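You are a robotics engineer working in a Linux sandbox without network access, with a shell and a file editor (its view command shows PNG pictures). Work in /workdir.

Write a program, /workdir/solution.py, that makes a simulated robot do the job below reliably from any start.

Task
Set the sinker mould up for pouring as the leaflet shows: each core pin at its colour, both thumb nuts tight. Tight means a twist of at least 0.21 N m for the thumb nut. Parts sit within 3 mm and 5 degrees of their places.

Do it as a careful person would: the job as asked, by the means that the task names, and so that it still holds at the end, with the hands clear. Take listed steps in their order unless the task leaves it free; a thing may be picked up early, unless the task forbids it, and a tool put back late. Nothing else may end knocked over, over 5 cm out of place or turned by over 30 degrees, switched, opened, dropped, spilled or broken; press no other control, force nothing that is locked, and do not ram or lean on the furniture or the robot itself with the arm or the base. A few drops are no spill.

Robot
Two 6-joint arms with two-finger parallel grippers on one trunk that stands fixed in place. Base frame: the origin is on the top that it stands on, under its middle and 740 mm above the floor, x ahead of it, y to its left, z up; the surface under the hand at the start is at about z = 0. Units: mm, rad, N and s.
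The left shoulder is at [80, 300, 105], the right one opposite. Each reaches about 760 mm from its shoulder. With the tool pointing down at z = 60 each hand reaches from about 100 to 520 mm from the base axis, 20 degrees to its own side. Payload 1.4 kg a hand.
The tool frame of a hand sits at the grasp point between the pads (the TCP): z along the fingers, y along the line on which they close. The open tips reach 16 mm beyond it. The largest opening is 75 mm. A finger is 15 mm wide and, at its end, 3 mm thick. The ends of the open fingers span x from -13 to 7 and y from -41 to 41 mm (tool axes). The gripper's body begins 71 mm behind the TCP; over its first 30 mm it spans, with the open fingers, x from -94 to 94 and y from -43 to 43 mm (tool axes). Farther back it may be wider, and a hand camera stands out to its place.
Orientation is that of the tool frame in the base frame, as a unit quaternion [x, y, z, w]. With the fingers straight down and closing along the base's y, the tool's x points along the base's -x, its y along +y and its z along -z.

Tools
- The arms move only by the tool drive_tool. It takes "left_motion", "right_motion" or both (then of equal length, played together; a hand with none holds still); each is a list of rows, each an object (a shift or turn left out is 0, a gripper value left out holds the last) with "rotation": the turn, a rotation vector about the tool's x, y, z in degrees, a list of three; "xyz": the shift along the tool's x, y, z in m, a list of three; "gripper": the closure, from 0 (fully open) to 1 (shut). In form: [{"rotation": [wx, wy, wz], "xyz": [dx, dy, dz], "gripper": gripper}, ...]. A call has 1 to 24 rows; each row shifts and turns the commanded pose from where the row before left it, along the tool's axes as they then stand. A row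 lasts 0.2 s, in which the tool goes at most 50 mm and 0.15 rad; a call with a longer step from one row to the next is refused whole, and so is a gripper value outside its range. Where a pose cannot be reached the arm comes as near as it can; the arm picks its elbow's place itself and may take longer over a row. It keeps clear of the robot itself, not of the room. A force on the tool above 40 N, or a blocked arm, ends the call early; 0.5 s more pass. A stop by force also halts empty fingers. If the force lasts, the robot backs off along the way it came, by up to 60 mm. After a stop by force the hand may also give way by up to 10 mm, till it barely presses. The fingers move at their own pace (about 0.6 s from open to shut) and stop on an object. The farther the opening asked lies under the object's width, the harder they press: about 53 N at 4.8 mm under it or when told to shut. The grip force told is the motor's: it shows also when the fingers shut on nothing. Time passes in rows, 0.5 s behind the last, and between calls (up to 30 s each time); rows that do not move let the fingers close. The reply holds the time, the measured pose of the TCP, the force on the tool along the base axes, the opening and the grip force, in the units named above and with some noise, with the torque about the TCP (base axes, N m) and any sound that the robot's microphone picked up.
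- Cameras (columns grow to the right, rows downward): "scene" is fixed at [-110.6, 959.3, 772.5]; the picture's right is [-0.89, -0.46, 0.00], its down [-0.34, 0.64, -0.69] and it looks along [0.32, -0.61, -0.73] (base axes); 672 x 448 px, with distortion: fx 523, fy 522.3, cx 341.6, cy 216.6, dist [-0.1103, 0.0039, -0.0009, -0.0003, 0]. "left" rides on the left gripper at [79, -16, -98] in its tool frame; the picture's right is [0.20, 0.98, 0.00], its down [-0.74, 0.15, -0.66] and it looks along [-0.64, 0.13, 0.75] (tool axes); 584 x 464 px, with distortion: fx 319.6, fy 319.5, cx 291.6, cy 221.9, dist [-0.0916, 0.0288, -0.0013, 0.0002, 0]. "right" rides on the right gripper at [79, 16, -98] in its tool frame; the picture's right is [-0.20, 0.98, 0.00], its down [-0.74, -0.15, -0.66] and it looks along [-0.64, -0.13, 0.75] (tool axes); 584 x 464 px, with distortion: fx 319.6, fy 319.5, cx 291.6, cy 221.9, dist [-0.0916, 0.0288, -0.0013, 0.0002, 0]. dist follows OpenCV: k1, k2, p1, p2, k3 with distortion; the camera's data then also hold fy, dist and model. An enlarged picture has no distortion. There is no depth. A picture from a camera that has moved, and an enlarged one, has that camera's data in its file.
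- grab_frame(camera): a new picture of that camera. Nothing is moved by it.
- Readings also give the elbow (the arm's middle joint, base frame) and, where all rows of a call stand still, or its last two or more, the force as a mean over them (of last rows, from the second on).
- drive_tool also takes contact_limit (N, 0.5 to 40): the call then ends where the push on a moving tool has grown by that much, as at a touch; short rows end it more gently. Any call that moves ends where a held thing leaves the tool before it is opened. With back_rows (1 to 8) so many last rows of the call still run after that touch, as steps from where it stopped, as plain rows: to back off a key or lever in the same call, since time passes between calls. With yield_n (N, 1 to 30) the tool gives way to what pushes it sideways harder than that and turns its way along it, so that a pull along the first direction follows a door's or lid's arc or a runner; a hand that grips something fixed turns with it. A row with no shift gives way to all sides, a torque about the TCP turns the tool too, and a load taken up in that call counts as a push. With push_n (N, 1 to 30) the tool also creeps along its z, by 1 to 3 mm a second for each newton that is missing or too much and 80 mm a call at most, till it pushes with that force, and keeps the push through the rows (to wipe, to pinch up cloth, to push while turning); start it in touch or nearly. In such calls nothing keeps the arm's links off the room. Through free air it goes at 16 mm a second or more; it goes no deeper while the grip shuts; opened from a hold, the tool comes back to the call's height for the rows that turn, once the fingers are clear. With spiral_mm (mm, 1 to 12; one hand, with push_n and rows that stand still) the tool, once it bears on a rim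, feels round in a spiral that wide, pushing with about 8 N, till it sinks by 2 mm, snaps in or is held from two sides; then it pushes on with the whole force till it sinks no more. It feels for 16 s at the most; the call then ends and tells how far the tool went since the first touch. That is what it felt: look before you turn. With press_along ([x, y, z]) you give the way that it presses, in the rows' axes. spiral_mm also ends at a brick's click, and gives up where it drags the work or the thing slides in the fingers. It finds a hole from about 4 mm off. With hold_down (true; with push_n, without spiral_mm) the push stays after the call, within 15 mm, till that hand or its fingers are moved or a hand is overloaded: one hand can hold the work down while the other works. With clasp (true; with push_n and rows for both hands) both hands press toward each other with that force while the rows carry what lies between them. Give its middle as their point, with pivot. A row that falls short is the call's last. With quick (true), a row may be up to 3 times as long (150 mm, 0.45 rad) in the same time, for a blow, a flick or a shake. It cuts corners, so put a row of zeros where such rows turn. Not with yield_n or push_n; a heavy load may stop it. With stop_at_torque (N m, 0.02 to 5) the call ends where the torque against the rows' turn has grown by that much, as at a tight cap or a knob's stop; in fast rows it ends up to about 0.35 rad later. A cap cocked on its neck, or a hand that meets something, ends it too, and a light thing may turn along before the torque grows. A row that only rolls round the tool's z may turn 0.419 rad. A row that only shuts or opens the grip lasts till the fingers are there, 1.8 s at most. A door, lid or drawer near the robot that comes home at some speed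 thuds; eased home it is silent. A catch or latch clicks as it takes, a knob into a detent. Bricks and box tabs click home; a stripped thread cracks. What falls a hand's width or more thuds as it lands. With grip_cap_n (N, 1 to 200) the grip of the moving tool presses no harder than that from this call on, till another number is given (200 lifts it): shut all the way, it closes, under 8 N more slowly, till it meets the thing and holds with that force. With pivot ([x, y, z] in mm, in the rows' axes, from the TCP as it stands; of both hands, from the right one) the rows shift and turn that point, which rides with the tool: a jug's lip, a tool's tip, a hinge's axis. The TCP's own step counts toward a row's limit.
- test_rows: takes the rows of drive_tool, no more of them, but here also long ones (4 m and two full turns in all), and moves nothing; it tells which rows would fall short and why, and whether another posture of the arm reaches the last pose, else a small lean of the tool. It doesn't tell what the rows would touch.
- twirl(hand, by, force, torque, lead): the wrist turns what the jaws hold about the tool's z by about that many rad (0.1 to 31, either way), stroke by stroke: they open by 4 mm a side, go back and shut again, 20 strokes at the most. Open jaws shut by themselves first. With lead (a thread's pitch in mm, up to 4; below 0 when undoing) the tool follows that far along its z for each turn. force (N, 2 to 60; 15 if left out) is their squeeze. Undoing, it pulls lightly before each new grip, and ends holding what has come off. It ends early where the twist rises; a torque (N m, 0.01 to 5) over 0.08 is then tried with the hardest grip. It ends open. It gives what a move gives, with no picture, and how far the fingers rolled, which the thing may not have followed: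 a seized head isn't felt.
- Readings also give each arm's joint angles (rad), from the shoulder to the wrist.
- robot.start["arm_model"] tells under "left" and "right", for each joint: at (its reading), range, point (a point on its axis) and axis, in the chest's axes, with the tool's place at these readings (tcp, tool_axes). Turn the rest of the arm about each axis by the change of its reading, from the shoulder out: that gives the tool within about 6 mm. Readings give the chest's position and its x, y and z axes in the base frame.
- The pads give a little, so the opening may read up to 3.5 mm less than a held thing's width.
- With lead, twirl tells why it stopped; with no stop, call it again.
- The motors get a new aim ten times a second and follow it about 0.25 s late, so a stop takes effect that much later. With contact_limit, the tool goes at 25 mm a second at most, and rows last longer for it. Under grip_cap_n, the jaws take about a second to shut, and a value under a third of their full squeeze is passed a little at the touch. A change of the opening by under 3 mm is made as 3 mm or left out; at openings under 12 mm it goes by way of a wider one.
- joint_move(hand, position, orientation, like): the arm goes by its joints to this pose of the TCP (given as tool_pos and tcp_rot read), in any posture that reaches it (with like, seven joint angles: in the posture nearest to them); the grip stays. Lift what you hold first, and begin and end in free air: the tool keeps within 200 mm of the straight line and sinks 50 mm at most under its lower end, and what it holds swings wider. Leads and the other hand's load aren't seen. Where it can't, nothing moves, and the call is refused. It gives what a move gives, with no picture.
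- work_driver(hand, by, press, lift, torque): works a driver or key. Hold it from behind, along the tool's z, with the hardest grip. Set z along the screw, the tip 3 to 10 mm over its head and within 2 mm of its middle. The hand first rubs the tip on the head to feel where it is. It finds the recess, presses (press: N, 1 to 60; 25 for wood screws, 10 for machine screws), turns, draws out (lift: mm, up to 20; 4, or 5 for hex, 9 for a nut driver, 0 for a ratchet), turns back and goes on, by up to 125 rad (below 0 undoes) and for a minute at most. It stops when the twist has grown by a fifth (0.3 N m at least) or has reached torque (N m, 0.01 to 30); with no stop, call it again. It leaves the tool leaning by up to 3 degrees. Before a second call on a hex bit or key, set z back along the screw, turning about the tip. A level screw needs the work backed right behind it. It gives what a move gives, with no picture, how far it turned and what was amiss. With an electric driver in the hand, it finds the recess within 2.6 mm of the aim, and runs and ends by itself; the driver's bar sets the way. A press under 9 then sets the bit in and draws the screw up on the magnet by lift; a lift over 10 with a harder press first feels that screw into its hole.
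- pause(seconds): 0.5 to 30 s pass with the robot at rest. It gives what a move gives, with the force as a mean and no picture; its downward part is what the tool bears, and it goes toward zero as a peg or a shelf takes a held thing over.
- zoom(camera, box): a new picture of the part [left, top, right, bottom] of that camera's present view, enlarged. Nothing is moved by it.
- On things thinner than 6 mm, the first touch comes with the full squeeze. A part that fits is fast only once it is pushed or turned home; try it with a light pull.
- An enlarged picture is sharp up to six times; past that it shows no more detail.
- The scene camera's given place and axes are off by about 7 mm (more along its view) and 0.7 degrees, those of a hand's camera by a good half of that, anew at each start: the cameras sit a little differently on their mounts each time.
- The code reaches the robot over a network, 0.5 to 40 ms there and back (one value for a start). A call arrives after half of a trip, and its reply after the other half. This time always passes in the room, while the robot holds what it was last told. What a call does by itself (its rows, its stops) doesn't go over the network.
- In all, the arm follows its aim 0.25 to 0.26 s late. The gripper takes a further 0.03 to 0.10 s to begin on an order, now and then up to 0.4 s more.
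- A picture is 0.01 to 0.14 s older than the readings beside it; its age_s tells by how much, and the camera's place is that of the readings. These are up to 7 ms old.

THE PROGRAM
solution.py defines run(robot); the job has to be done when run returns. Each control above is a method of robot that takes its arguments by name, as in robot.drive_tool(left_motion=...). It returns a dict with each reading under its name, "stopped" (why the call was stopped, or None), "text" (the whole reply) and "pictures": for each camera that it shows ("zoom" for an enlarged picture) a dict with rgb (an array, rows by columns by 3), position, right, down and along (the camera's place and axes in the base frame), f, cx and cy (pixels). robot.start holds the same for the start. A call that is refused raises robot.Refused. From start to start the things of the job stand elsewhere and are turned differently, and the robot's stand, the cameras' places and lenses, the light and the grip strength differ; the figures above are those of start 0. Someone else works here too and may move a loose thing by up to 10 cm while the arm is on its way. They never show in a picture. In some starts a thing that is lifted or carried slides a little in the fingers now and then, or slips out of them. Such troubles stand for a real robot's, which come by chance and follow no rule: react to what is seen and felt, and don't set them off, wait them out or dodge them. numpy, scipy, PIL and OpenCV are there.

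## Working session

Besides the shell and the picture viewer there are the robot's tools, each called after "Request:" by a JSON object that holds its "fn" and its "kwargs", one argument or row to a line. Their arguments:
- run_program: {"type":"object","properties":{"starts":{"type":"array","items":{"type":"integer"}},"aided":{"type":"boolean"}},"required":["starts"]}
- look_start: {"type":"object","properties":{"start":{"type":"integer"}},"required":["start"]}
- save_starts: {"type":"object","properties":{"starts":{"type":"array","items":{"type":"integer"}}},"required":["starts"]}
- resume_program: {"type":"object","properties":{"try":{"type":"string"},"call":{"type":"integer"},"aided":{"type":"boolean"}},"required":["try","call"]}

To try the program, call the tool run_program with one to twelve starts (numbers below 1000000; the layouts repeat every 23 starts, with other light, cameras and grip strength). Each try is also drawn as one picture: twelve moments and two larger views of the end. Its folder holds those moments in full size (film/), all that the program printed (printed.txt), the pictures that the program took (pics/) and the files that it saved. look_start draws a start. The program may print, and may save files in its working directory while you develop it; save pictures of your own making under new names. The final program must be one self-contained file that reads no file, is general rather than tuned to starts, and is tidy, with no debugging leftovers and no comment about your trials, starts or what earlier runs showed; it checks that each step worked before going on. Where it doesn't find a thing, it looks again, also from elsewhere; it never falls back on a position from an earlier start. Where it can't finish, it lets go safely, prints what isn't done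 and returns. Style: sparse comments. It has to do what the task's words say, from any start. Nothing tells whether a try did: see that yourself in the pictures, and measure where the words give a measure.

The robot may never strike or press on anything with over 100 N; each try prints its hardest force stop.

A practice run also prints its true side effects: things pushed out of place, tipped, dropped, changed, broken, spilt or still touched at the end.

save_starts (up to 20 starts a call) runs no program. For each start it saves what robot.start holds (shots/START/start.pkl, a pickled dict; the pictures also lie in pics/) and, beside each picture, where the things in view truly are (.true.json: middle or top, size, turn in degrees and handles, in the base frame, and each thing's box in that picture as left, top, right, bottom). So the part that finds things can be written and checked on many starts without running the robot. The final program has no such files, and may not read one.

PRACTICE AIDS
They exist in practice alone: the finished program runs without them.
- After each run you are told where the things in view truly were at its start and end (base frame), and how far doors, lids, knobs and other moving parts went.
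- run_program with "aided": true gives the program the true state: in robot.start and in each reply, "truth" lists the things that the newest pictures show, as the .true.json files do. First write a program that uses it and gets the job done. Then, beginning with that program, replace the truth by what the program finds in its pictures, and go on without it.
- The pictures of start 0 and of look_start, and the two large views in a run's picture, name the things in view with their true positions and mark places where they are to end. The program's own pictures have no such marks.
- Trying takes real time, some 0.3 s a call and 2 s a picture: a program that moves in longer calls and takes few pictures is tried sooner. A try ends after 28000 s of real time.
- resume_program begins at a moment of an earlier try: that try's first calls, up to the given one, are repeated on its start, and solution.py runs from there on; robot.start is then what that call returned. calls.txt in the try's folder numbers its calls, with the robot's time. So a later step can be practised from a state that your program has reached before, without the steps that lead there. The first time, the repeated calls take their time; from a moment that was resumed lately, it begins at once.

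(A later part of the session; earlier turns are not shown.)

```bash
cd /workdir && cat src/30_arms.py src/40_world.py
```

```text
# ---------------------------------------------------------------- arms

PLAY = np.radians([0.15, 0.35, 0.35, 0.25, 0.2, 0.2])  # by how much friction lets a joint trail
STIFFNESS = np.array([80e3, 80e3, 80e3, 10e3, 10e3, 10e3])


def twists(axes, origins, point):
    return np.hstack([np.cross(axes, point - origins), axes]).T


def freedoms(T, point):
    """How a point shifts and turns as the frame that carries it is nudged."""
    R = T[:3, :3]
    return np.hstack([np.vstack([R, 0 * R]), twists(R.T, T[:3, 3], point)])


def rows_between(A, B):
    d = between(A, B)
    return max(norm(d[:3]) / 49, norm(d[3:]) / 0.147)


def densified(path, step):
    legs = [np.linspace(a, b, int(abs(b - a).max() / step) + 2)[1:] for a, b in zip(path, path[1:])]
    return np.vstack([path[0], *legs])


class Arm:
    """An arm, with the errors of its joint readings, of its foot and of its camera's mount."""

    def __init__(self, robot, name):
        self.robot, self.name, self.side = robot, name, SIDES[name]
        self.foot = shift(60, 300 * self.side, 0)
        self.error = np.zeros(18)
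        self.home = np.delete(robot.start[f'{name}_joint angles'], 2)
        self.refit()
        self.read(robot.start)
        told = inv(self.nominal(self.q)) @ camera_pose(robot.start['pictures'][name])
        self.mount = pose(told[:3, :3], (78.56, -16.3 * self.side, -97.8))
        self.aim, self.sag = self.q, np.zeros(6)
        self.drift = np.inf  # rows since the commanded pose was last set outright
        self.load = self.hold = None

    def refit(self):
        """Places the foot, taking the readings of the TCP's position to be right in the home posture."""
        told, true = (links(self.side, self.home + error)[-1][:3, 3] for error in (0, self.error[:6]))
        self.base = self.foot @ nudge(self.error[6:12]) @ shift(*told - true)

    def nominal(self, q):
        return self.foot @ links(self.side, q)[-1]

    def frames(self, q):
        return self.base @ np.array(links(self.side, q + self.error[:6]))

    def tool(self, q=None):
        return self.frames(self.q if q is None else q)[-1]

    def camera(self, q=None):
        return self.tool(q) @ self.mount @ nudge(self.error[12:])

    def jacobian(self, q, point):
        F = self.frames(q)[:6]
        signs = np.array([-self.side, 1, 1, 1, -self.side, -self.side])[:, None]
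        return twists(signs * F[range(6), :3, (2, 1, 1, 1, 0, 2)], F[:, :3, 3], point)

    def joints(self, T):
        q = solve_joints(self.side, inv(self.base) @ T)
        if q is not None:
            q = q - self.error[:6]
            if np.all(q > JOINT_LOW + 0.04) and np.all(q < JOINT_HIGH - 0.04):
                return q
        return None

    def read(self, reply):
        """Takes the readings; the tool's pose refines the coarser joint angles."""
        def get(key):
            return np.array(reply[f'{self.name}_{key}'], float)
        q = np.delete(get('joint angles'), 2)
        told = pose(Rotation.from_quat(get('tcp_rot')).as_matrix(), get('tool_pos'))
        J = self.jacobian(q, self.tool(q)[:3, 3])
        weighted = J.T * np.repeat([1e-4, 1], 3)
        self.q = q + np.linalg.solve(weighted @ J + np.eye(6), weighted @ between(self.nominal(q), told))
        self.width, self.twist = float(get('gripper_width')), get('ft_torque')[2]

    def call(self, control, **options):
        """Runs a control that may leave the commanded pose anywhere near the measured one."""
        reply = getattr(self.robot, control)(**options)
        self.read(reply)
        self.aim, self.drift = self.q, np.inf
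        return reply

    def lead(self, q, press=0.):
        """How far the aim has to lie from q to bear the load and press down with that force."""
        T = self.tool(q) @ self.hold if self.load else self.tool(q)
        lift = (self.load.kind.weight if self.load else 0) - press
        return self.sag + lift * self.jacobian(q, T[:3, 3])[2] / STIFFNESS

    def jump(self, q):
        """Goes by the joints, which sets the commanded pose outright."""
        self.sag = np.zeros(6)
        aim = np.clip(q + self.lead(q), JOINT_LOW + 0.01, JOINT_HIGH - 0.01)
        T = self.nominal(aim)
        reply = self.call('joint_move', hand=self.name, position=T[:3, 3].tolist(),
                          orientation=Rotation.from_matrix(T[:3, :3]).as_quat().tolist(),
                          like=np.insert(aim, 2, 0).tolist())
        if reply['stopped']:
            raise Trouble(reply['stopped'])
        self.aim, self.drift = aim, 0

    def drive(self, aims, width=None, **options):
        aims = np.clip(aims, JOINT_LOW, JOINT_HIGH)
        poses = [self.nominal(self.aim)]
        for a, b in zip([self.aim, *aims], aims):
            n = int(rows_between(poses[-1], self.nominal(b)) * 1.05) + 1
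            poses += [self.nominal(q) for q in np.linspace(a, b, n + 1)[1:]]
        rows = [{'xyz': (S[:3, 3] / 1000).tolist(), 'rotation': np.degrees(rotvec(S[:3, :3])).tolist()}
                for S in (inv(A) @ B for A, B in zip(poses, poses[1:]))]
        if width is not None:
            rows[0]['gripper'] = float(np.clip(1 - width / OPEN, 0, 1))
        drift = self.drift + len(rows)
        for i in range(0, len(rows), 24):
            reply = self.call('drive_tool', **{self.name + '_motion': rows[i:i + 24]}, **options)
            if reply['stopped']:
                raise Trouble(reply['stopped'])
        self.aim, self.drift = aims[-1], drift

    def grip(self, width, **options):
        self.drive([self.aim] * 2, width, **options)

    def eased(self, path, pace, press=0.):
        """Aims that ease along a path of joint angles, each joint led by its friction."""
        dense = densified([self.q, *path], 0.03)
        tools = [self.nominal(q) for q in dense]
        way = np.cumsum([0] + [rows_between(A, B) + 1e-6 for A, B in zip(tools, tools[1:])])
        n = int(way[-1] / pace) + 3
        steps = np.minimum(np.minimum(np.arange(n), np.arange(n)[::-1]) + 1, 3)
        marks = np.cumsum([0, *steps]) / steps.sum() * way[-1]
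        stations = np.column_stack([np.interp(marks, way, angles) for angles in dense.T])
        aims, ahead = [], np.zeros(6)
        for last, q in zip(stations, stations[1:]):
            ahead = np.clip(ahead + 2 * (q - last), -PLAY, PLAY)
            aims.append(q + ahead + self.lead(q, press))
        return aims

    def rocked(self, q, point, size, press=0.):
        """Aims that rock the hand about a point, less and less, to shake the joints' friction off."""
        J = self.jacobian(q, apply(self.tool(q), point))
        axis = size * self.frames(q)[0][:3, :3] @ (0.8, 1, 0.3)
        swing = np.clip(np.linalg.lstsq(J, np.r_[0, 0, 0, axis], rcond=None)[0], -2 * size, 2 * size)
        return [q + self.lead(q, press) + swing * (-1) ** i * share
                for i, share in enumerate(np.r_[np.linspace(1, 0.1, 11), 0])]

    def follow(self, path, pace, width=None, press=0.):
        aims = self.eased(path, pace, press)
        self.drive(aims + aims[-1:] * 2, width)

    def line_to(self, T):
        start = self.tool()
        d = between(start, T)
        path = [self.joints(moved(start, d * s)) for s in np.linspace(0, 1, int(norm(d[:3]) / 12) + 2)[1:]]
        if path[-1] is None:
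            raise Trouble('out of reach')
        return [q for q in path if q is not None]

    def glide(self, T, point, pace=0.2, rock=0.025, press=0.):
        """Goes straight to T; gives by how much that point of the hand misses its place."""
        path = self.line_to(T)
        self.drive(self.eased(path, pace) + self.rocked(path[-1], point, rock, press))
        return apply(self.tool(), point) - apply(T, point)

    def press(self, T, point, force):
        """Presses straight down towards T with that force and eases off; gives the miss."""
        q = self.line_to(T)[-1]
        ramp = [q + self.lead(q, share * force) for share in np.linspace(0, 1, 6)]
        self.drive(ramp + self.rocked(q, point, 0.015, force) + ramp[::-1])
        return apply(self.tool(), point) - apply(T, point)

    def wring(self, point, torque):
        """Adds a clockwise torque (N m) about the upright through that point."""
        self.drive([self.aim - 1000 * torque * self.jacobian(self.q, point)[5] / STIFFNESS] * 3)

    def relax(self):
        self.drive([self.q + self.sag] * 2)

    def settle(self, T, point, within):
        """Glides to T in free air, and learns how far the joints rest from their aim."""
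        for _ in range(3):
            miss = self.glide(T, point)
            self.sag = np.clip(self.sag + 0.75 * (self.joints(T) - self.q), -0.03, 0.03)
            if norm(miss * (1, 1, 0.5)) < within:
                break
        return miss


# ---------------------------------------------------------------- calibration

ARM_DOUBT = np.r_[np.radians([1.5, 0.8, 0.8, 2, 2, 2]), np.repeat([3, 0.009, 4, 0.006], 3)]
DOUBT = np.r_[ARM_DOUBT, ARM_DOUBT, np.repeat([10, 0.012], 3), 1e3, 1e3, 10]
BACKLASH = 0.0015


class Rig:
    """Fits the errors of arms and cameras, and the mould's place, to all sightings of the mould."""

    def __init__(self, robot):
        self.arms = {name: Arm(robot, name) for name in SIDES}
        self.scene = camera_pose(robot.start['pictures']['scene'])
        self.errors = np.zeros(len(DOUBT))
        self.share = {'left': slice(0, 18), 'right': slice(18, 36), 'scene': slice(36, 42)}
        for name, arm in self.arms.items():
            arm.error = self.errors[self.share[name]]
        self.cov = np.diag(DOUBT ** 2)
        self.sightings, self.first = [], None

    def camera(self, name, q):
        return self.arms[name].camera(q) if name in SIDES else self.scene @ nudge(self.errors[36:42])

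    @property
    def mould(self):
        x, y, turn = self.errors[42:]
        return moved(self.first, np.array([x, y, 0, 0, 0, turn]))

    def influence(self, name, q, point):
        """How the errors displace a thing seen at that point, and the noise on top of that."""
        H = np.zeros((6, len(DOUBT)))
        lens = freedoms(self.camera(name, q), point)
        noise = spread(0.15, 0.15, 0.001, 0.001)
        if name in SIDES:
            arm = self.arms[name]
            J = arm.jacobian(q, point)
            lens = np.hstack([J, freedoms(arm.foot, point), lens])
            lens[:3, :6] -= arm.jacobian(arm.home, arm.tool(arm.home)[:3, 3])[:3]
            noise = noise + J @ J.T * BACKLASH ** 2
        H[:, self.share[name]] = lens
        if self.first is not None:
            H[:, 42:] = -freedoms(shift(*self.mould[:3, 3]), point)[:, (0, 1, 5)]
        return H, noise

    def count(self, name):
        return sum(sighting[0] == name for sighting in self.sightings)

    def doubt(self, name, q, point):
        H, noise = self.influence(name, q, point)
        return H @ self.cov @ H.T + noise

    def sight(self, view, seen):
        if self.first is None:
            self.first = pose(rz(heading(seen.T[:, 0])), seen.at * (1, 1, 0))
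        self.sightings.append((view.camera, view.q, inv(view.T) @ seen.T, 2 * seen.cov))
        for turn in range(3):
            information, pull = np.diag(DOUBT ** -2), self.errors / DOUBT ** 2
            for name, q, relative, cov in self.sightings:
                T = self.camera(name, q) @ relative
                H, noise = self.influence(name, q, T[:3, 3])
                miss, weight = between(self.mould, T), np.linalg.inv(cov + noise)
                if turn:
                    weight /= 1 + miss @ weight @ miss / 30
                information += H.T @ weight @ H
                pull += H.T @ weight @ miss
            self.cov = np.linalg.inv(information)
            self.errors -= self.cov @ pull
            for arm in self.arms.values():
                arm.refit()


# ---------------------------------------------------------------- room to move

CELL = 10.
GRID = np.dstack(np.meshgrid(np.arange(-250, 761, CELL), np.arange(-950, 951, CELL), 0., indexing='ij'))
LEVELS = (0, 10, 20, 30, 45, 60, 80, 100, 130, 160, 200, 240, 300)
UNSEEN = 500.
SLACKS = (0, 1, 12)  # how far the map is taken to overstate things, as other ways run out


class World:
    """The known things, and a map of how high anything else may stand."""

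    def __init__(self):
        self.things = [Thing('stand', np.eye(4))]
        x, y = GRID[..., 0], GRID[..., 1]
        self.height = np.where((x > 0) & (x < 640) & (abs(y) < 400),
                               np.clip(2 * (x - 425), 170, 280), UNSEEN)
        self.bare = np.zeros(x.shape, bool)
        self.surveyed = False
        self.fields = {}

    def named(self, *names):
        return [thing for thing in self.things if thing.name in names]

    def loose(self, name):
        return sorted((t for t in self.named(name) if not t.placed), key=lambda t: -t.score)

    def levels(self, spot, thing=None):
        """The heights of what a thing at that spot might rest on."""
        return [0.] + [t.at[2] + box[2] + box[5] for t in self.named('mould', 'top', *BOARDS) if t is not thing
                       for box in t.kind.solids if np.all(abs(apply(inv(t.T), spot) - box[:3])[:2] < box[3:5] + 10)]

    def carve(self, view):
        """Lowers the map to the rays that end on wood or on a known thing."""
        shade = view.shade_map()
        free = cv2.medianBlur(has_tint(shade, 'brown').astype(np.uint8), 3)
        for thing in self.things:
            for box in thing.kind.solids:
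                view.paint(free, np.minimum(apply(thing.T, hull(box)), (np.inf, np.inf, 70)), 8, 1)
        room = cv2.distanceTransform(np.pad(free[1:-1, 1:-1], 1), cv2.DIST_L2, 3)
        # The fixed camera may see in under a leaning leaflet.
        trusted = (GRID[..., 0] < 420) | (view.camera != 'scene')
        for z in LEVELS:
            points = GRID + z * UP
            clear = sample(room, view.project(points)) > 6 * view.scale(points)
            self.height[clear & trusted & view.steep(points) & (self.height > z)] = z
        uv = view.project(GRID)
        self.bare |= view.shows(uv) & view.steep(GRID) & has_tint(sample(shade, uv), 'wood')
        self.fields = {}

    def heights(self, bold):
        """The map with the leaflets leaning back; if bold, with all else sloping like them."""
        x, clear = GRID[..., 0], self.height == 0
        foot = ndimage.minimum_filter1d(np.where(clear, x, 415).max(0), 5)
        slope = np.where((x > foot) & clear.any(0), 2 * (x - foot), UNSEEN)
        if bold:
            slope = np.minimum(slope, 2 * ndimage.distance_transform_edt(~clear, CELL)) - 15
        heights = np.where(x < 640, np.minimum(self.height, slope), self.height)
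        if not self.surveyed and not self.named('peg board'):
            # The map cannot show anything as thin as the stem on that board.
            for mould in self.named('mould'):
                heights = np.maximum(heights, 165 * (norm(GRID - mould.at) > 240))
        return heights

    def gaps_to_map(self, balls, slack):
        bold = slack > 0
        if bold not in self.fields:
            above = (np.arange(UNSEEN // CELL + 4) + 0.5) * CELL > self.heights(bold)[..., None]
            self.fields[bold] = ndimage.distance_transform_edt(above, CELL)
        cells = (balls[:, :3] - GRID[0, 0] - UP * CELL / 2) / CELL
        gaps = ndimage.map_coordinates(self.fields[bold], cells.T, order=1, mode='nearest')
        return gaps - balls[:, 3] + slack


class Room:
    """Measures how far an arm and its load keep from everything else."""

    def __init__(self, world, arm, other, skip=(), slack=0.):
        self.world, self.arm, self.slack = world, arm, slack
        boxes = [(shift(*-box[:3]) @ inv(thing.T), box) for thing in world.things
                 if thing not in skip and thing is not arm.load for box in thing.kind.solids]
        self.frames, self.boxes = (np.array(column) for column in zip(*boxes))
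        frames = other.frames(other.q)
        self.balls = np.vstack([POLE, arm_balls(frames), carry(frames[-1], ROUGH_HAND)])

    def gaps(self, balls, which=slice(None)):
        frames, boxes = self.frames[which], self.boxes[which, None]
        local = balls[:, :3] @ frames[:, :3, :3].transpose(0, 2, 1) + frames[:, None, :3, 3]
        out = abs(local) - boxes[..., 3:6]
        flat = out[..., :2] + boxes[..., 6:]
        side = norm(np.maximum(flat, 0)) + np.minimum(flat.max(-1), 0) - boxes[..., 6]
        return (np.hypot(np.maximum(side, 0), np.maximum(out[..., 2], 0))
                + np.minimum(np.maximum(side, out[..., 2]), 0) - balls[:, 3])

    def around(self, balls):
        """The least gap between these balls and anything that stands on the table."""
        middle = balls[:, :3].mean(0)
        bound = np.array([[*middle, (norm(balls[:, :3] - middle) + balls[:, 3]).max()]])
        near = self.gaps(bound)[:, 0] < 40
        return min(self.gaps(balls, near).min(initial=40), self.world.gaps_to_map(balls, self.slack).min())

    def at(self, q, width, load=None):
        frames = self.arm.frames(q)
        hand = hand_balls(round(width))
        hand = carry(frames[-1], hand if load is None else np.vstack([hand, load]))
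        limbs = arm_balls(frames)
        rough = np.vstack([limbs, carry(frames[-1], ROUGH_HAND)])
        return min(self.around(hand), self.around(limbs[-4:]), (hand[:, 2] - hand[:, 3]).min() * 2,
                   ball_gap(rough[2:], self.balls) + 15, ball_gap(hand, limbs[:8]) + 10)


def ball_gap(a, b):
    return (norm(a[:, None, :3] - b[:, :3]) - a[:, 3:] - b[:, 3]).min()


def raised(arm, q, height):
    """A like posture with the TCP at that height, leaning outward where the wrist must."""
    q = q.copy()
    for _ in range(30):
        tcp = arm.tool(q)[:3, 3]
        if tcp[2] > height - 1:
            break
        J = arm.jacobian(q, tcp)[:, 1:4] * np.repeat([0.3, 1, 40], [2, 1, 3])[:, None]
        J[:, 2] *= q[3] < JOINT_HIGH[3] - 0.06
        q[1:4] += np.linalg.solve(J.T @ J + 200 * np.eye(3), J[2] * min(height - tcp[2], 20))
        q = np.clip(q, JOINT_LOW + 0.04, JOINT_HIGH - 0.04)
    return q


def route(room, goal, width, margin):
    """A path of joint angles to the goal, as low as keeps the margin; or None."""
    arm = room.arm
    load = carry(arm.hold, balls_of(arm.load.kind)) if arm.load else None
    ends = [(arm.tool(q)[:3, 3], min(room.at(q, width, load) - 2, margin)) for q in (arm.q, goal)]

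    def shortfall(q):
        tcp = arm.tool(q)[:3, 3]
        return min(margin, *(gap + 0.1 * norm(tcp - end) for end, gap in ends)) - room.at(q, width, load)

    paths = [[raised(arm, arm.q, z), raised(arm, goal, z), goal] for z in (0, 110, 150, 200, 260, 330)]
    folded = [np.r_[q[0], FOLDED[1:]] for q in (arm.q, goal)]
    paths += [[a, *via, b, goal] for a, b, _ in (paths[0], paths[4])
              for via in ([np.mean(folded, 0)], folded[:1], folded[1:], folded)]
    best, least = None, 0.6 * margin
    for path in paths:
        worst = max(map(shortfall, densified([arm.q, *path], 0.05)))
        if worst <= 0:
            return path
        if worst < least:
            best, least = path, worst
    return best
```

```bash
cd /workdir && cat src/50_eyes.py src/60_plan.py
```

```text
# ---------------------------------------------------------------- looking

SPOTS = GRID[20:86:2, ::2].reshape(-1, 3)  # where parts are looked for
MOULD_SPAN = np.array([(x, y, z) for x in (-85, 0, 85) for y, z in ((-72, 8), (27, 26))], float)


class Eyes:
    def __init__(self, robot, rig):
        self.robot, self.rig = robot, rig
        self.lenses = robot.start['pictures']
        self.woods = {camera: [] for camera in self.lenses}
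        for camera, picture in self.lenses.items():
            self.note_wood(self.view(camera, picture))

    def note_wood(self, view):
        uv = view.project(SPOTS[abs(SPOTS[:, 1]) < 550])
        uv = uv[view.shows(uv)]
        woods = self.woods[view.camera]
        if len(uv) > 60:
            shade = shades(sample(view.rgb, uv))
            woods.append(np.median(shade[shade[:, 1] < np.percentile(shade[:, 1], 15) + 0.12], 0))
        view.wood = np.median(woods, 0)

    def view(self, camera, picture):
        q = self.rig.arms[camera].q if camera in SIDES else None
        view = View(picture, self.rig.camera(camera, q), camera, q)
        if self.woods[camera]:
            view.wood = np.median(self.woods[camera], 0)
        for arm in self.rig.arms.values():
            frames, own = arm.frames(arm.q), arm.name == camera
            for body in hand_bodies(arm.width, own):
                view.hide(apply(frames[-1], body), 1.5 if own else 12)
            for link, balls in LINK_BALLS.items():
                view.hide(apply(frames[link], balls[:, :3]), balls[0, 3])
        view.hide(POLE[:, :3], 25)
        return view

    def wide(self, camera):
        view = self.view(camera, self.robot.grab_frame(camera=camera)['pictures'][camera])
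        self.note_wood(view)
        return view

    def finder(self, camera):
        """The camera's present field of view, without taking a picture."""
        return self.view(camera, self.lenses[camera])

    def zoom(self, finder, middle, times):
        size = np.ceil(finder.size / np.clip(times, 1.05, 6))
        corner = np.round(np.clip(middle - size / 2, 0, finder.size - size))
        reply = self.robot.zoom(camera=finder.camera, box=[int(v) for v in (*corner, *corner + size)])
        return self.view(finder.camera, reply['pictures']['zoom'])

    def close(self, camera, points, margin):
        """An enlarged view of these points and a margin round them."""
        finder = self.finder(camera)
        uv, rim = finder.project(points), margin * finder.scale(points.mean(0))
        low, high = (np.clip(v, 0, finder.size) for v in (uv.min(0) - rim, uv.max(0) + rim))
        return self.zoom(finder, (low + high) / 2, (finder.size / (high - low + 1)).min())

    def tiles(self, wide, weights):
        """Enlarged views that cover the weighted spots, the likeliest first."""
        weights = weights * wide.sees(SPOTS)
        if not weights.any():
            return
        times = np.clip(1.8 / np.average(wide.scale(SPOTS), weights=weights), 1.5, 6)
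        half, uv = wide.size / times / 2, wide.project(SPOTS)
        ticks = [np.linspace(h, s - h, int(np.ceil((times - 1) / step)) + 1)
                 for h, s, step in zip(half, wide.size, (0.85, 0.8))]
        tiles = [(weights[np.all(abs(uv - middle) < 0.85 * half, 1)].sum(), middle) for middle in product(*ticks)]
        for gain, middle in sorted(tiles, reverse=True):
            if gain > 0.015 * weights.sum():
                yield self.zoom(wide, np.array(middle), times)


def lookouts(arm):
    """Postures from which the hand's camera looks down on the table."""
    low, high = [-2., -0.8, 0.5, 0.7, 0.55, -1.95], [2., 0.9, 2.4, 1.48, 2.59, 1.95]
    postures = np.random.default_rng(0).uniform(low, high, (8000, 6))
    postures[::2, 3] = high[3]
    return [q for q in postures if 110 < arm.tool(q)[2, 3] < 380
            and arm.camera(q)[2, :3] @ (0, -0.3, 0.95) < -0.68]


class Scout:
    """Moves the arms through free air, calibrates them and finds things."""

    def __init__(self, robot):
        self.robot = robot
        self.rig, self.world = Rig(robot), World()
        self.eyes = Eyes(robot, self.rig)
        self.arms = list(self.rig.arms.values())
        self.lookouts = {arm: lookouts(arm) for arm in self.arms}
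        self.feet = {arm: Thing('foot', arm.base) for arm in self.arms}
        self.world.things += self.feet.values()
        self.ready = []
        self.mould, self.mould_shape = None, open_mould

    def other(self, arm):
        return self.arms[arm is self.arms[0]]

    def room(self, arm, skip=(), slack=0.):
        return Room(self.world, arm, self.other(arm), skip, slack)

    def margin(self, arm):
        return 18 if arm in self.ready else 32

    def go(self, arm, q, width=None, slack=0.):
        path = route(self.room(arm, slack=slack), q, max(arm.width, width or 0), self.margin(arm))
        if path is None:
            raise Trouble('no clear way')
        if arm.drift > 200:
            arm.jump(raised(arm, arm.q, arm.tool()[2, 3] + 8))
        arm.follow(path, 0.5 if arm.load else 0.75, width)
        if abs(arm.q - q).max() > 0.12:
            arm.drift = np.inf
            raise Trouble('the arm fell short')

    def go_to_best(self, arm, gain):
        """Goes to the lookout whose view gains most; tells whether there was one."""
        finder, room, rated = self.eyes.finder(arm.name), self.room(arm), []
        for q in self.lookouts[arm]:
            finder.T, finder.q = arm.camera(q), q
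            way = abs(q - arm.q).max()
            rated.append((gain(finder) * (way > 0.15) / (1 + 0.12 * way), q))
        rated = sorted((r for r in rated if r[0] > 0), key=lambda r: -r[0])
        clear = (q for _, q in rated if room.at(q, arm.width) > self.margin(arm))
        for q in islice(clear, 5):
            with suppress(Trouble, self.robot.Refused):
                self.go(arm, q)
                return True
        return False

    def rest(self, arm):
        """Folds an arm up out of the way."""
        for swing in (-1., -0.5, 0., 0.2):
            q = np.r_[swing, FOLDED[1:]]
            if abs(arm.q - q).max() < 0.12:
                return
            if swing > 0 or self.room(arm).at(q, arm.width) > self.margin(arm):
                with suppress(Trouble):
                    self.go(arm, q)
                    return

    def hide_things(self, view, things, margin=2.):
        view = view.copy()
        for thing in things:
            for box in thing.kind.solids:
                view.hide(apply(thing.T, hull(box)), margin)
        return view

    def see_mould(self, view, least=0.55):
        """The mould as it lies in this view; or None."""
        doubt = 2 * self.rig.doubt(view.camera, view.q, self.mould.at)
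        reach, turn = 2.5 * np.sqrt(np.linalg.eigvalsh(doubt[:3, :3])[2]), 2 * np.sqrt(doubt[5, 5])
        view = self.hide_things(view, [t for t in self.world.named(*PARTS) if t.name != 'top' or not t.placed])
        seen = locate(view, 'mould', self.mould.T, doubt, max(reach, 4),
                      np.arange(-(turn // 0.025), turn / 0.025) * 0.025, self.mould_shape)
        return seen if seen.score > least else None

    def sight(self, view, seen):
        if seen:
            self.rig.sight(view, seen)
            self.mould.T = self.rig.mould
            for arm, foot in self.feet.items():
                foot.T = arm.base

    def find_mould(self):
        cameras = ['scene']
        for y, arm in product((250, 50, 400, 150, 0), self.arms):
            for camera in cameras:
                found = find_large(self.eyes.wide(camera), 'mould', SPOTS)
                if found and found.score > 0.47:
                    view = self.eyes.close(camera, apply(found.T, MOULD_SPAN), 50)
                    found = locate(view, 'mould', found.T, spread(20, 20, 0.05, 0.1), 10, (-0.03, 0, 0.03))
                    if found.score > 0.6:
                        self.mould = Thing('mould', found.T, placed=True)
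                        self.world.things.append(self.mould)
                        self.sight(view, found)
                        return
            spots = SPOTS[norm(SPOTS - (280, y * arm.side, 0)) < 170]
            self.go_to_best(arm, lambda finder: finder.sees(spots).mean() ** 4)
            cameras = [arm.name, 'scene']
        raise Trouble('the mould is not to be seen')

    def calibrate(self, arm):
        """Looks at the mould from the postures that tell most about the arm's errors."""
        def gain(finder):
            if not finder.sees(apply(self.mould.T, MOULD_SPAN)).all() or any(
                    abs(finder.q - q).max() < 0.35 for q in visited):
                return 0
            blur = spread(0.3, 0.3, 0.002, 0.001) * (norm(finder.eye - self.mould.at) / 250) ** 4
            H, noise = self.rig.influence(arm.name, finder.q, self.mould.at)
            return np.linalg.slogdet(np.eye(6) + np.linalg.solve(noise + blur, H @ self.rig.cov @ H.T))[1]

        visited = []
        for _ in range(16):
            if self.rig.count(arm.name) >= 7:
                self.ready += [arm] * (arm not in self.ready)
                return
            if not self.rig.count('scene') or not visited:
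                self.map(self.scene())
            self.rest(self.other(arm))
            if not self.go_to_best(arm, gain):
                unknown = GRID[(self.world.height > 100) & (norm(GRID - self.mould.at) < 400)][::5]
                self.go_to_best(arm, lambda finder: finder.sees(unknown[unknown[:, 0] < 420]).sum())
            view = self.eyes.wide(arm.name)
            seen = self.see_mould(view)
            if seen and all(abs(arm.q - q).max() > 0.2 for q in visited):
                close = self.eyes.close(arm.name, apply(seen.T, MOULD_SPAN), 30)
                self.sight(close, self.see_mould(close))
                view.T = arm.camera()
            if self.rig.count(arm.name):
                self.map(view)
            visited.append(arm.q)
        raise Trouble(f'the {arm.name} hand does not see the mould')

    def scene(self):
        """A view from the fixed camera, once that has seen the mould; or None."""
        if not self.rig.count('scene'):
            view = self.eyes.close('scene', apply(self.mould.T, MOULD_SPAN), 60)
            seen = self.see_mould(view)
            if not seen:
                return None
            self.sight(view, seen)
        return self.eyes.wide('scene')

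    def unmasked(self, view, name):
        """The view without the things that could be taken for one of that name."""
        view = self.hide_things(view, self.world.named(*{'top', 'stand', 'foot'} - {name}))
        if name in ('top', *BOARDS):
            return self.hide_things(view, self.world.named(*{'mould', 'peg board'} - {name}), 0)
        _, block, _, *posts = self.mould.kind.solids
        for box in (block, *posts):
            view.hide(apply(self.mould.T, hull(box)), 1)
        return self.hide_things(view, [thing for thing in self.world.named(*PARTS) if thing.placed])

    def examine(self, camera, guess, reach):
        """A close look at a loose part; gives it as seen, resting on what is under it."""
        name, kind = guess.name, guess.kind
        view = self.eyes.close(camera, guess.span, reach + 8)
        poses, turns, tilt = [guess.T], (0.,), 0.006
        if name in COLOURS:
            axis = unit(guess.T[:3, 2] * (1, 1, 0))
            poses = [lying(way * axis + slope * UP, guess.at) for way in (1, -1) for slope in (-0.12, 0.02, 0.16)]
            tilt = 0.08
        elif name == 'top':
            poses.append(guess.T @ pose(rz(np.pi)))
        if name == 'top' or not guess.upright:
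            turns = np.arange(-0.12, 0.13, 0.02)
        seen = max((locate(view, name, T, spread(15, 6, tilt, 0.2), reach, turns) for T in poses),
                   key=lambda thing: thing.score)
        rest = kind.rest if seen.upright else kind.width / 2 + 15 * abs(seen.T[2, 2])
        drop = min((seen.at[2] - rest - z for z in self.world.levels(seen.at, guess)), key=abs)
        if abs(drop) < 2 + 8 / view.scale(seen.at) + 2 * np.sqrt(seen.cov[2, 2]) or seen.at[2] < rest:
            spot = view.at_height(view.project(seen.at), seen.at[2] - drop)
            seen = locate(view, name, pose(seen.T[:3, :3], spot), spread(5, 0.05, tilt, 0.05), 1)
        seen.score *= looks_right(view, name, seen.T)
        return seen

    def rivals(self, found):
        if found.name in BOARDS:
            return [t for t in self.world.named(*BOARDS) if norm(t.at - found.at) < 80]
        return [t for t in self.world.named(*PARTS)
                if norm((t.at - found.at)[:2]) < (22 if t.name == found.name else 14)]

    def note(self, found):
        """Takes a find for a loose thing, unless a better one is in its place."""
        rivals = self.rivals(found)
        if found.score > found.kind.plain and not any(t.placed or t.score > found.score for t in rivals):
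            self.world.things = [t for t in self.world.things if t not in rivals] + [found]
            for spare in self.world.loose(found.name)[found.kind.count + (found.name in ROUND):]:
                self.world.things.remove(spare)

    def map(self, view):
        """Notes the large things in a wide view, and the free room."""
        if view is None:
            return
        for name in ('top', *BOARDS):
            if not any(t.placed or t.score > 0.78 for t in self.world.named(name)):
                found = find_large(self.unmasked(view, name), name, SPOTS)
                if found and found.score > found.kind.plain:
                    spot = view.at_height(view.project(found.at), found.kind.rest)
                    self.note(Thing(name, pose(rz(heading(found.T[:, 0])), spot), found.score))
        self.world.carve(view)

    def scan(self, view):
        for found in sorted(find_small(self.unmasked(view, ''), SPOTS), key=lambda t: -t.score):
            known = any(t.placed or t.score > min(0.7, found.score - 0.1) for t in self.rivals(found))
            supported = len(self.world.levels(found.at)) > 1 or on_table(view, found.name, found.T)
            if found.score > found.kind.plain and supported and view.steep(found.at) and not known:
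                self.note(self.examine(view.camera, found, 5))

    def found(self, *names):
        return all(sum(t.placed or t.score > 0.6 for t in self.world.named(name)) >= KINDS[name].count
                   for name in names)

    def search(self, weights, names, looks):
        """Looks the weighted spots over from one place after another till these things are found."""
        weights = weights.copy()
        for turn in range(looks):
            arm = self.ready[turn % len(self.ready)]
            self.rest(self.other(arm))
            if turn % 3 == 1:
                view = self.scene()
            else:
                likely = weights > 0.02 * weights.max()
                self.go_to_best(arm, lambda finder: weights[likely] @ finder.sees(SPOTS[likely]))
                view = self.eyes.wide(arm.name)
            if view:
                self.map(view)
                for tile in self.eyes.tiles(view, weights):
                    self.scan(tile)
                    if self.found(*names):
                        break
                self.world.carve(view)
                weights[view.sees(SPOTS)] *= 0.2
            if self.found(*names):
                return


# ---------------------------------------------------------------- choosing a grasp

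SPINS = np.arange(24) * np.pi / 12


@dataclass
class Plan:
    cost: float = np.inf
    room: Room = None
    hold: np.ndarray = None
    pick: np.ndarray = None  # the tool's pose at the thing
    stop: np.ndarray = None  # where the thing is put down on its way, if it has to be


def holds(name):
    """The poses in the tool frame in which a kind of thing can be held."""
    kind = KINDS[name]
    tilts, turns = np.radians([0, -10, 10, -20, 20, -30, 30]), [0]
    if name in COLOURS:
        tilts = np.r_[tilts + np.pi / 2, tilts - np.pi / 2]
    elif name == 'dowel':
        tilts = np.r_[tilts, np.radians([-50, 50, -55, 55, -60, 60, -70, 70, 90])]
    elif name == 'top':
        turns = [0, np.pi]
    return [shift(0, 0, TIP - kind.bite) @ pose(DOWN @ ry(tilt) @ rz(turn)) @ shift(0, 0, -kind.hold)
            for tilt in tilts for turn in turns]


def alike(name, T):
    """The poses in which a thing looks as it does in T."""
    if name == 'top':
        return [T]
    ends = [T, T @ pose(rx(np.pi))] if name == 'dowel' and abs(T[2, 2]) < 0.5 else [T]
    return [end @ pose(rz(spin)) for end in ends for spin in SPINS]


def opening(name):
    return min(OPEN, KINDS[name].width + 18)


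def above(arm, T, lift):
    """Joint angles for the pose T lifted, leaning where the wrist must."""
    for share in (1, 0.5, 0):
        q = arm.joints(shift(0, 0, lift * share) @ T)
        if q is not None:
            return raised(arm, q, T[2, 3] + lift)
    raise Trouble('out of reach')


def strain(arm, tool):
    lean = angle(tool[:3, 2], -UP)
    q = arm.joints(tool) if lean < 1.1 and abs(tool[2, 1]) < 0.55 else None
    if q is None:
        return np.inf
    tight = np.maximum(0, 0.2 - np.minimum(q - JOINT_LOW, JOINT_HIGH - q)) @ (9, 9, 9, 3, 9, 9)
    wrist = apply(inv(arm.foot) @ tool, np.negative(HAND))
    return (5 * lean ** 2 + 2 * lean + tight + 4 * max(0, 1.1 - q[2]) + max(0, 150 - norm(wrist[:2])) / 40
            + 0.1 * abs(q[5]) + 0.1 * abs(q[5] - arm.q[5]))


def crowding(room, tool, width):
    cost = 0.
    for lift, wider, least, liked in ((0, 0, 0.2, 2), (1, 7, -9, 3), (10, 0, 2, 12), (45, 0, 4, 20)):
        gap = room.at(above(room.arm, tool, lift), width + wider)
        if gap < least:
            return np.inf
        cost += 2 * min(1, max(0, 1 - gap / liked))
    return cost


def best_tool(room, name, T, hold, width, limit=np.inf, shunned=()):
    """The cost and the pose of the best way to have the tool at a thing in T."""
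    def repeats(tool):
        return sum(norm(between(tool, bad) * np.repeat([1, 60], 3)) < 25 for bad in shunned)

    tools = [S @ inv(hold) for S in alike(name, T)]
    rated = [(strain(room.arm, tool), tool) for tool in tools if tool[2, 2] < -0.4]
    best = None
    for cost, tool in sorted(rated, key=lambda r: r[0]):
        if cost >= limit:
            break
        cost += crowding(room, tool, width) + 3 * repeats(tool)
        if cost < limit:
            limit, best = cost, tool
    return (np.inf, None) if best is None else (limit, best)


class Planner:
    """Chooses arm and grasp for taking a thing to its goal, by way of the table where it must."""

    def __init__(self, scout, thing, goal, slack, shunned):
        self.world, self.thing, self.name, self.shunned = scout.world, thing, thing.name, shunned
        self.ways = []
        for arm in scout.arms:
            room = scout.room(arm, [thing], slack)
            for hold in holds(self.name):
                fits = self.name != 'nut' or hold[2, 2] < -0.999
                cost = best_tool(room, self.name, goal, hold, thing.kind.width + 8)[0] if fits else np.inf
                cost += strain(arm, self.at_entry(room, goal, hold)) / 2 if cost < np.inf else 0
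                self.ways.append((room, hold, 0. if arm in scout.ready else 2., cost))
        self.halfway = (thing.at + goal[:3, 3]) / 2

    def at_entry(self, room, goal, hold):
        start = shift(0, 0, self.thing.kind.catches[0] + 8) @ goal
        return min((T @ inv(hold) for T in alike(self.name, start)), key=lambda tool: strain(room.arm, tool))

    def direct(self, T, limit=np.inf):
        best = Plan(limit)
        for room, hold, toll, onward in sorted(self.ways, key=lambda way: way[3]):
            if toll + onward < best.cost:
                cost, tool = best_tool(room, self.name, T, hold, opening(self.name),
                                       best.cost - toll - onward, self.shunned)
                if tool is not None:
                    best = Plan(cost + toll + onward, room, hold, tool)
        return best

    def by_stop(self, limit):
        best = Plan(limit)
        picks = [(*best_tool(room, self.name, self.thing.T, hold, opening(self.name), shunned=self.shunned),
                  room, hold, toll + 6) for room, hold, toll, _ in self.ways]
        picks = sorted((p for p in picks if p[0] + p[4] < best.cost), key=lambda p: p[0] + p[4])[:6]
        found = 0
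        for stop in free_places(self.world, self.ways[0][0], self.thing, self.halfway) if picks else ():
            onward = self.direct(stop, best.cost - picks[0][0] - picks[0][4])
            for cost, tool, room, hold, toll in picks if onward.room else ():
                cost += toll + onward.cost + norm(stop[:3, 3] - self.halfway) / 150
                cost += best_tool(room, self.name, stop, hold, opening(self.name), best.cost - cost)[0]
                if cost < best.cost:
                    best = Plan(cost, room, hold, tool, stop)
            found += best.room is not None
            if found > 120:
                break
        return best


def free_places(world, room, thing, near):
    """Poses on bare table where a thing can be put down, the nearest first."""
    roomy = ((ndimage.distance_transform_edt(world.bare & (world.height == 0), CELL) > 25)
             & (ndimage.distance_transform_edt(world.height < 100, CELL) > 60))
    spots = GRID[::3, ::3][roomy[::3, ::3]]
    balls = balls_of(thing.kind)
    for spot in spots[np.argsort(norm(spots - near))][:150]:
        if not thing.upright:
            places = [lying(rz(a)[:, 0], spot + UP * thing.kind.width / 2) for a in SPINS[::2]]
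        else:
            places = [pose(rz(a), spot + UP * thing.kind.rest) for a in SPINS[::2 if thing.name == 'top' else 24]]
        yield from (T for T in places if room.around(carry(T, balls)) > 15)
```

```bash
cd /workdir && cat dev/log.py tmp/ed.py tmp/off.py tmp/lay.py; ls runs | tail -20; ls runs/017_start5
```

```text
# ================================================================ development only
import pickle, time, traceback, functools
np.set_printoptions(precision=2, suppress=True, linewidth=200)
LOG = None; T0 = time.time(); CALLS = []; PICS = []; TRUTH = {}; STATE = {'clock': 0, 'n': 0}
def log(*a):
    global LOG
    if LOG is None: LOG = open('log.txt', 'w')
    print(f"[{STATE['n']} {STATE['clock']:.0f}s]", *[f'{x:.2f}' if isinstance(x, (float, np.floating)) else x for x in a], file=LOG, flush=True)
class Rec:
    def __init__(s, robot): s.r = robot; s.start = robot.start; s.Refused = robot.Refused
    def __getattr__(s, name):
        def f(**k):
            STATE['n'] += 1
            try: r = getattr(s.r, name)(**k)
            except s.Refused as e:
                log('REFUSED', name, str(e)[:300]); raise
            STATE['clock'] = r.get('clock', STATE['clock']); STATE['last'] = r
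            odd = [l for l in r.get('text', '').split('\n') if 'sound' in l.lower() or 'heard' in l.lower()]
            if odd: log('SOUND', odd)
            if r.get('stopped'): log('STOPPED', name, r['stopped'])
            CALLS.append((STATE['n'], name, k, {a: b for a, b in r.items() if a != 'pictures'}))
            return r
        return f
_take = Eyes.view
def take(self, camera, picture):
    v = _take(self, camera, picture); v.n = STATE['n']
    if picture is self.lenses[camera]: return v
    PICS.append(dict(n=v.n, camera=camera, T=v.T.copy(), wood=v.wood, q={a.name: a.q.copy() for a in self.rig.arms.values()},
                     width={a.name: a.width for a in self.rig.arms.values()}, errors=self.rig.errors.copy()))
    return v
Eyes.view = take
def show(t):
    return 'None' if t is None else f"{t.name}{t.at.round(1)} z{t.T[:3,2].round(2)} s{t.score:.2f}"
def after(cls, name, fn):
    old = getattr(cls, name)
    def new(self, *a, **k):
        try: r = old(self, *a, **k)
        except Trouble as e:
            log('TROUBLE in', name, e); raise
        fn(self, r, *a, **k); return r
    setattr(cls, name, new)
after(Scout, 'see_mould', lambda s, r, v, *a: log('see_mould', v.camera, *(('None',) if r is None else (r.score, between(s.mould.T, r.T) * np.repeat([1, 57.3], 3)))))
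after(Scout, 'go', lambda s, r, arm, q, *a, **k: log('go', arm.name, arm.tool()[:3, 3].round(), arm.q, 'err', between(arm.tool(q), arm.tool())[:3].round(1)))
def dump(job):
    h = np.clip(job.world.height, 0, 300) / 300 * 255
    im = cv2.resize(cv2.applyColorMap(h.astype(np.uint8), cv2.COLORMAP_TURBO), None, fx=4, fy=4, interpolation=cv2.INTER_NEAREST)
    for t in job.world.things:
        for b in t.kind.solids:
            P = (apply(t.T, hull(b))[:, :2] - GRID[0, 0, :2] + 5) * .4
            cv2.polylines(im, [cv2.convexHull(P[:, ::-1].astype(np.int32))], True, (255, 255, 255), 1)
    cv2.imwrite('map.png', im[::-1, ::-1])
    pickle.dump(dict(calls=CALLS, pics=PICS, things=[(t.name, t.T, t.score, t.placed) for t in job.world.things], height=job.world.height, bare=job.world.bare,
                     start={k: v for k, v in job.robot.start.items() if k != 'pictures'}, errors=job.rig.errors, cov=job.rig.cov, first=job.rig.first, sightings=job.rig.sightings), open('log.pkl', 'wb'))
    log('real', time.time() - T0, 'cpu', time.process_time())
DEG = np.repeat([1, 57.3], 3)
after(Scout, 'examine', lambda s, r, c, g, reach: log('examine', c, show(g), '->', show(r)))
after(Carrier, 'choose', lambda s, r, slots: log('plan', show(r[0]), r[1].at, r[2].room.arm.name, r[2].cost, 'slack', r[2].room.slack, 'z', r[2].pick[:3, 2], 'q', r[2].room.arm.joints(r[2].pick), 'stop', None if r[2].stop is None else r[2].stop[:2, 3]))
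after(Carrier, 'see_load', lambda s, r, arm, *a, **k: log('load', r.score, 'w', arm.width, arm.hold[:3, 3], arm.hold[:3, 2].round(3).tolist()))
after(Arm, 'glide', lambda s, r, T, *a, **k: log('  glide z', T[2, 3], 'miss', r, a[1:], k.get('press', ''), 'F', STATE['last'][s.name + '_wrist_force']))
after(Arm, 'press', lambda s, r, T, p, f: log('  press z', T[2, 3], 'miss', r, f, 'F', STATE['last'][s.name + '_wrist_force']))
after(Job, 'survey', lambda s, r: [log('have', show(t)) for t in s.world.things])
after(Job, 'read_marks', lambda s, r: log('marks', r))
def run(robot):
    job = Job(Rec(robot))
    try: job.work()
    except Exception: log(traceback.format_exc()); print('CRASH')
    dump(job)
def sub(f,*pairs):
    import glob
    f=glob.glob('/workdir/src/'+f+'*')[0] if f[0].isdigit() else '/workdir/'+f
    s=open(f).read()
    for a,b in zip(pairs[::2],pairs[1::2]):
        if isinstance(a,tuple):
            assert s.count(a[0])==1,(f,a,s.count(a[0])); i=s.index(a[0]); j=s.index(a[1],i+1) if a[1] else len(s); s=s[:i]+b+s[j:]
        else:
            assert s.count(a)==1,(f,a,s.count(a)); s=s.replace(a,b)
    open(f,'w').write(s)
import glob,json,pickle,sys,time
for f in sorted(glob.glob('/workdir/src/*.py')): exec(compile(open(f).read(),f,'exec'))
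np.set_printoptions(precision=2,suppress=True,linewidth=190)
def pic(f):
    p=json.load(open(f[:-4]+'.json')); p['rgb']=cv2.imread(f)[...,::-1].copy(); return p
class Run:
    def __init__(s,d):
        s.d=d; s.L=pickle.load(open(d+'/log.pkl','rb')); s.pics={p['n']:p for p in s.L['pics']}
        fs=sorted(f for f in glob.glob(d+'/pics/*.png') if '/000_' not in f); fs.sort(key=lambda f:int(f.split('/')[-1].split('_')[0]))
        s.files=dict(zip(sorted(s.pics),fs))
        first=next(c[3] for c in s.L['calls'] if 'left_tool_pos' in c[3])
        class R: start=dict(first,pictures={c:pic(f'{d}/pics/000_{c}.png') for c in('scene','left','right')}); Refused=KeyError
        if 'start' in s.L: R.start.update(s.L['start'])
        s.robot=R(); s.rig=Rig(s.robot); s.eyes=Eyes(s.robot,s.rig); s.rig.errors[:]=s.L['errors']; [a.refit() for a in s.rig.arms.values()]; s.rig.first=s.L['first']; s.rig.cov=s.L['cov']
        s.things=[Thing(n,T,sc,None,p) for n,T,sc,p in s.L['things']]
    def view(s,n):
        p=s.pics[n]; s.rig.errors[:]=p['errors']; [a.refit() for a in s.rig.arms.values()]
        for k,a in s.rig.arms.items(): a.q=p['q'][k]; a.width=p['width'][k]
        if p['camera'] in SIDES:
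            a=s.rig.arms[p['camera']]; a.mount=inv(a.tool())@p['T']@inv(nudge(a.error[12:]))
        v=s.eyes.view(p['camera'],pic(s.files[n])); v.wood=p['wood']; v.n=n; return v
    def seeing(s,P,least=0):
        out=[]
        for n,p in s.pics.items():
            j=json.load(open(s.files[n][:-4]+'.json')); c=apply(inv(p['T']),P); uv=c[:2]/c[2]*j['f']+[j['cx'],j['cy']]
            if c[2]>0 and 60<uv[0]<520 and 60<uv[1]<400 and j['f']/c[2]>least: out.append((n,round(j['f']/c[2],1)))
        return out
def draw(v,shape,T,col=(0,255,0),im=None):
    im=v.rgb.copy() if im is None else im
    _,uv,_=v.trace(shape,T)
    for p,sh in zip(uv,v.shows(uv)):
        if abs(p).max()<5000: cv2.circle(im,tuple((p*8).round().astype(int)),8,col if sh else (255,0,255),-1,cv2.LINE_AA,3)
    return im
def save(ims,cols=3,sc=1,f='/workdir/tmp/m.png'):
    ims=[cv2.resize(i,None,fx=sc,fy=sc,interpolation=cv2.INTER_AREA) for i in ims]
    h=max(i.shape[0] for i in ims); w=max(i.shape[1] for i in ims); M=np.zeros((-(-len(ims)//cols)*h,min(cols,len(ims))*w,3),np.uint8)
    for k,i in enumerate(ims): M[k//cols*h:k//cols*h+i.shape[0],k%cols*w:k%cols*w+i.shape[1]]=i
    cv2.imwrite(f,M[...,::-1])
def joint_log(r,name='left'):
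    a=r.rig.arms[name]; T=None; out=[]
    for n,c,k,rep in r.L['calls']:
        if c=='joint_move' and k['hand']==name: T=pose(Rotation.from_quat(k['orientation']).as_matrix(),k['position']); Ts=[T]
        elif c=='drive_tool' and name+'_motion' in k and T is not None:
            Ts=[]
            for w in k[name+'_motion']: T=T@pose(rot(np.radians(w['rotation'])),np.array(w['xyz'])*1000); Ts.append(T)
        else: continue
        a.read(rep); out.append((n,np.array([solve_joints(a.side,inv(a.foot)@t) for t in Ts]),a.q.copy(),rep))
    return out
import re
def examined(d, names, least=0.0, cam=None):
    r=Run(d); out=[]
    for l in open(d+'/log.txt'):
        m=re.match(r'\[(\d+) .*examine (\w+) (\w+)\[(.*?)\] z\[(.*?)\] s(\S+) -> \w+\[(.*?)\] z\[(.*?)\] s(\S+)',l)
        if m and m[3] in names and float(m[9])>=least and (cam is None or m[2] in cam):
            f=lambda s:np.array(s.split(),float)
            mk=lambda p,z: pose(rot(np.cross(UP,unit(z))),p) if z[2]>.8 else lying(z,p)
            out.append((r,int(m[1]),m[3],mk(f(m[4]),f(m[5])),mk(f(m[7]),f(m[8])),float(m[9])))
    return out
import json,glob
for s in range(0,26):
    th={}
    for c in ['scene','left','right']:
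        for t in json.load(open(f'shots/{s}/pics/000_{c}.true.json'))['things']:
            th[(t['name'],tuple(t['centre']))]=t
    cam=json.load(open(f'shots/{s}/pics/000_scene.json'))
    print('==',s,cam['position'],cam['f'])
    print('; '.join(f"{t['name'].replace('steel ','').replace(' core pin','').replace('sinker mould ','')} {[int(v) for v in t['centre']]} {int(t['yaw'])}"+(f" T{t['tilt']}" if t['tilt'] else '') for k,t in sorted(th.items()) if any(w in t['name'] for w in ['steel','core','mould','thumb','board'])))
010_start9
011_start17
011_start5
012_start10
012_start17
012_start5
013_start10
013_start17
014_start11
014_start17
014_start4
014_start5
015_start11
015_start17
015_start5
016_start17
016_start5
016_start8
017_start17
017_start5
calls.txt
film
film.png
log.pkl
log.txt
map.png
pics
printed.txt
solution.py
```

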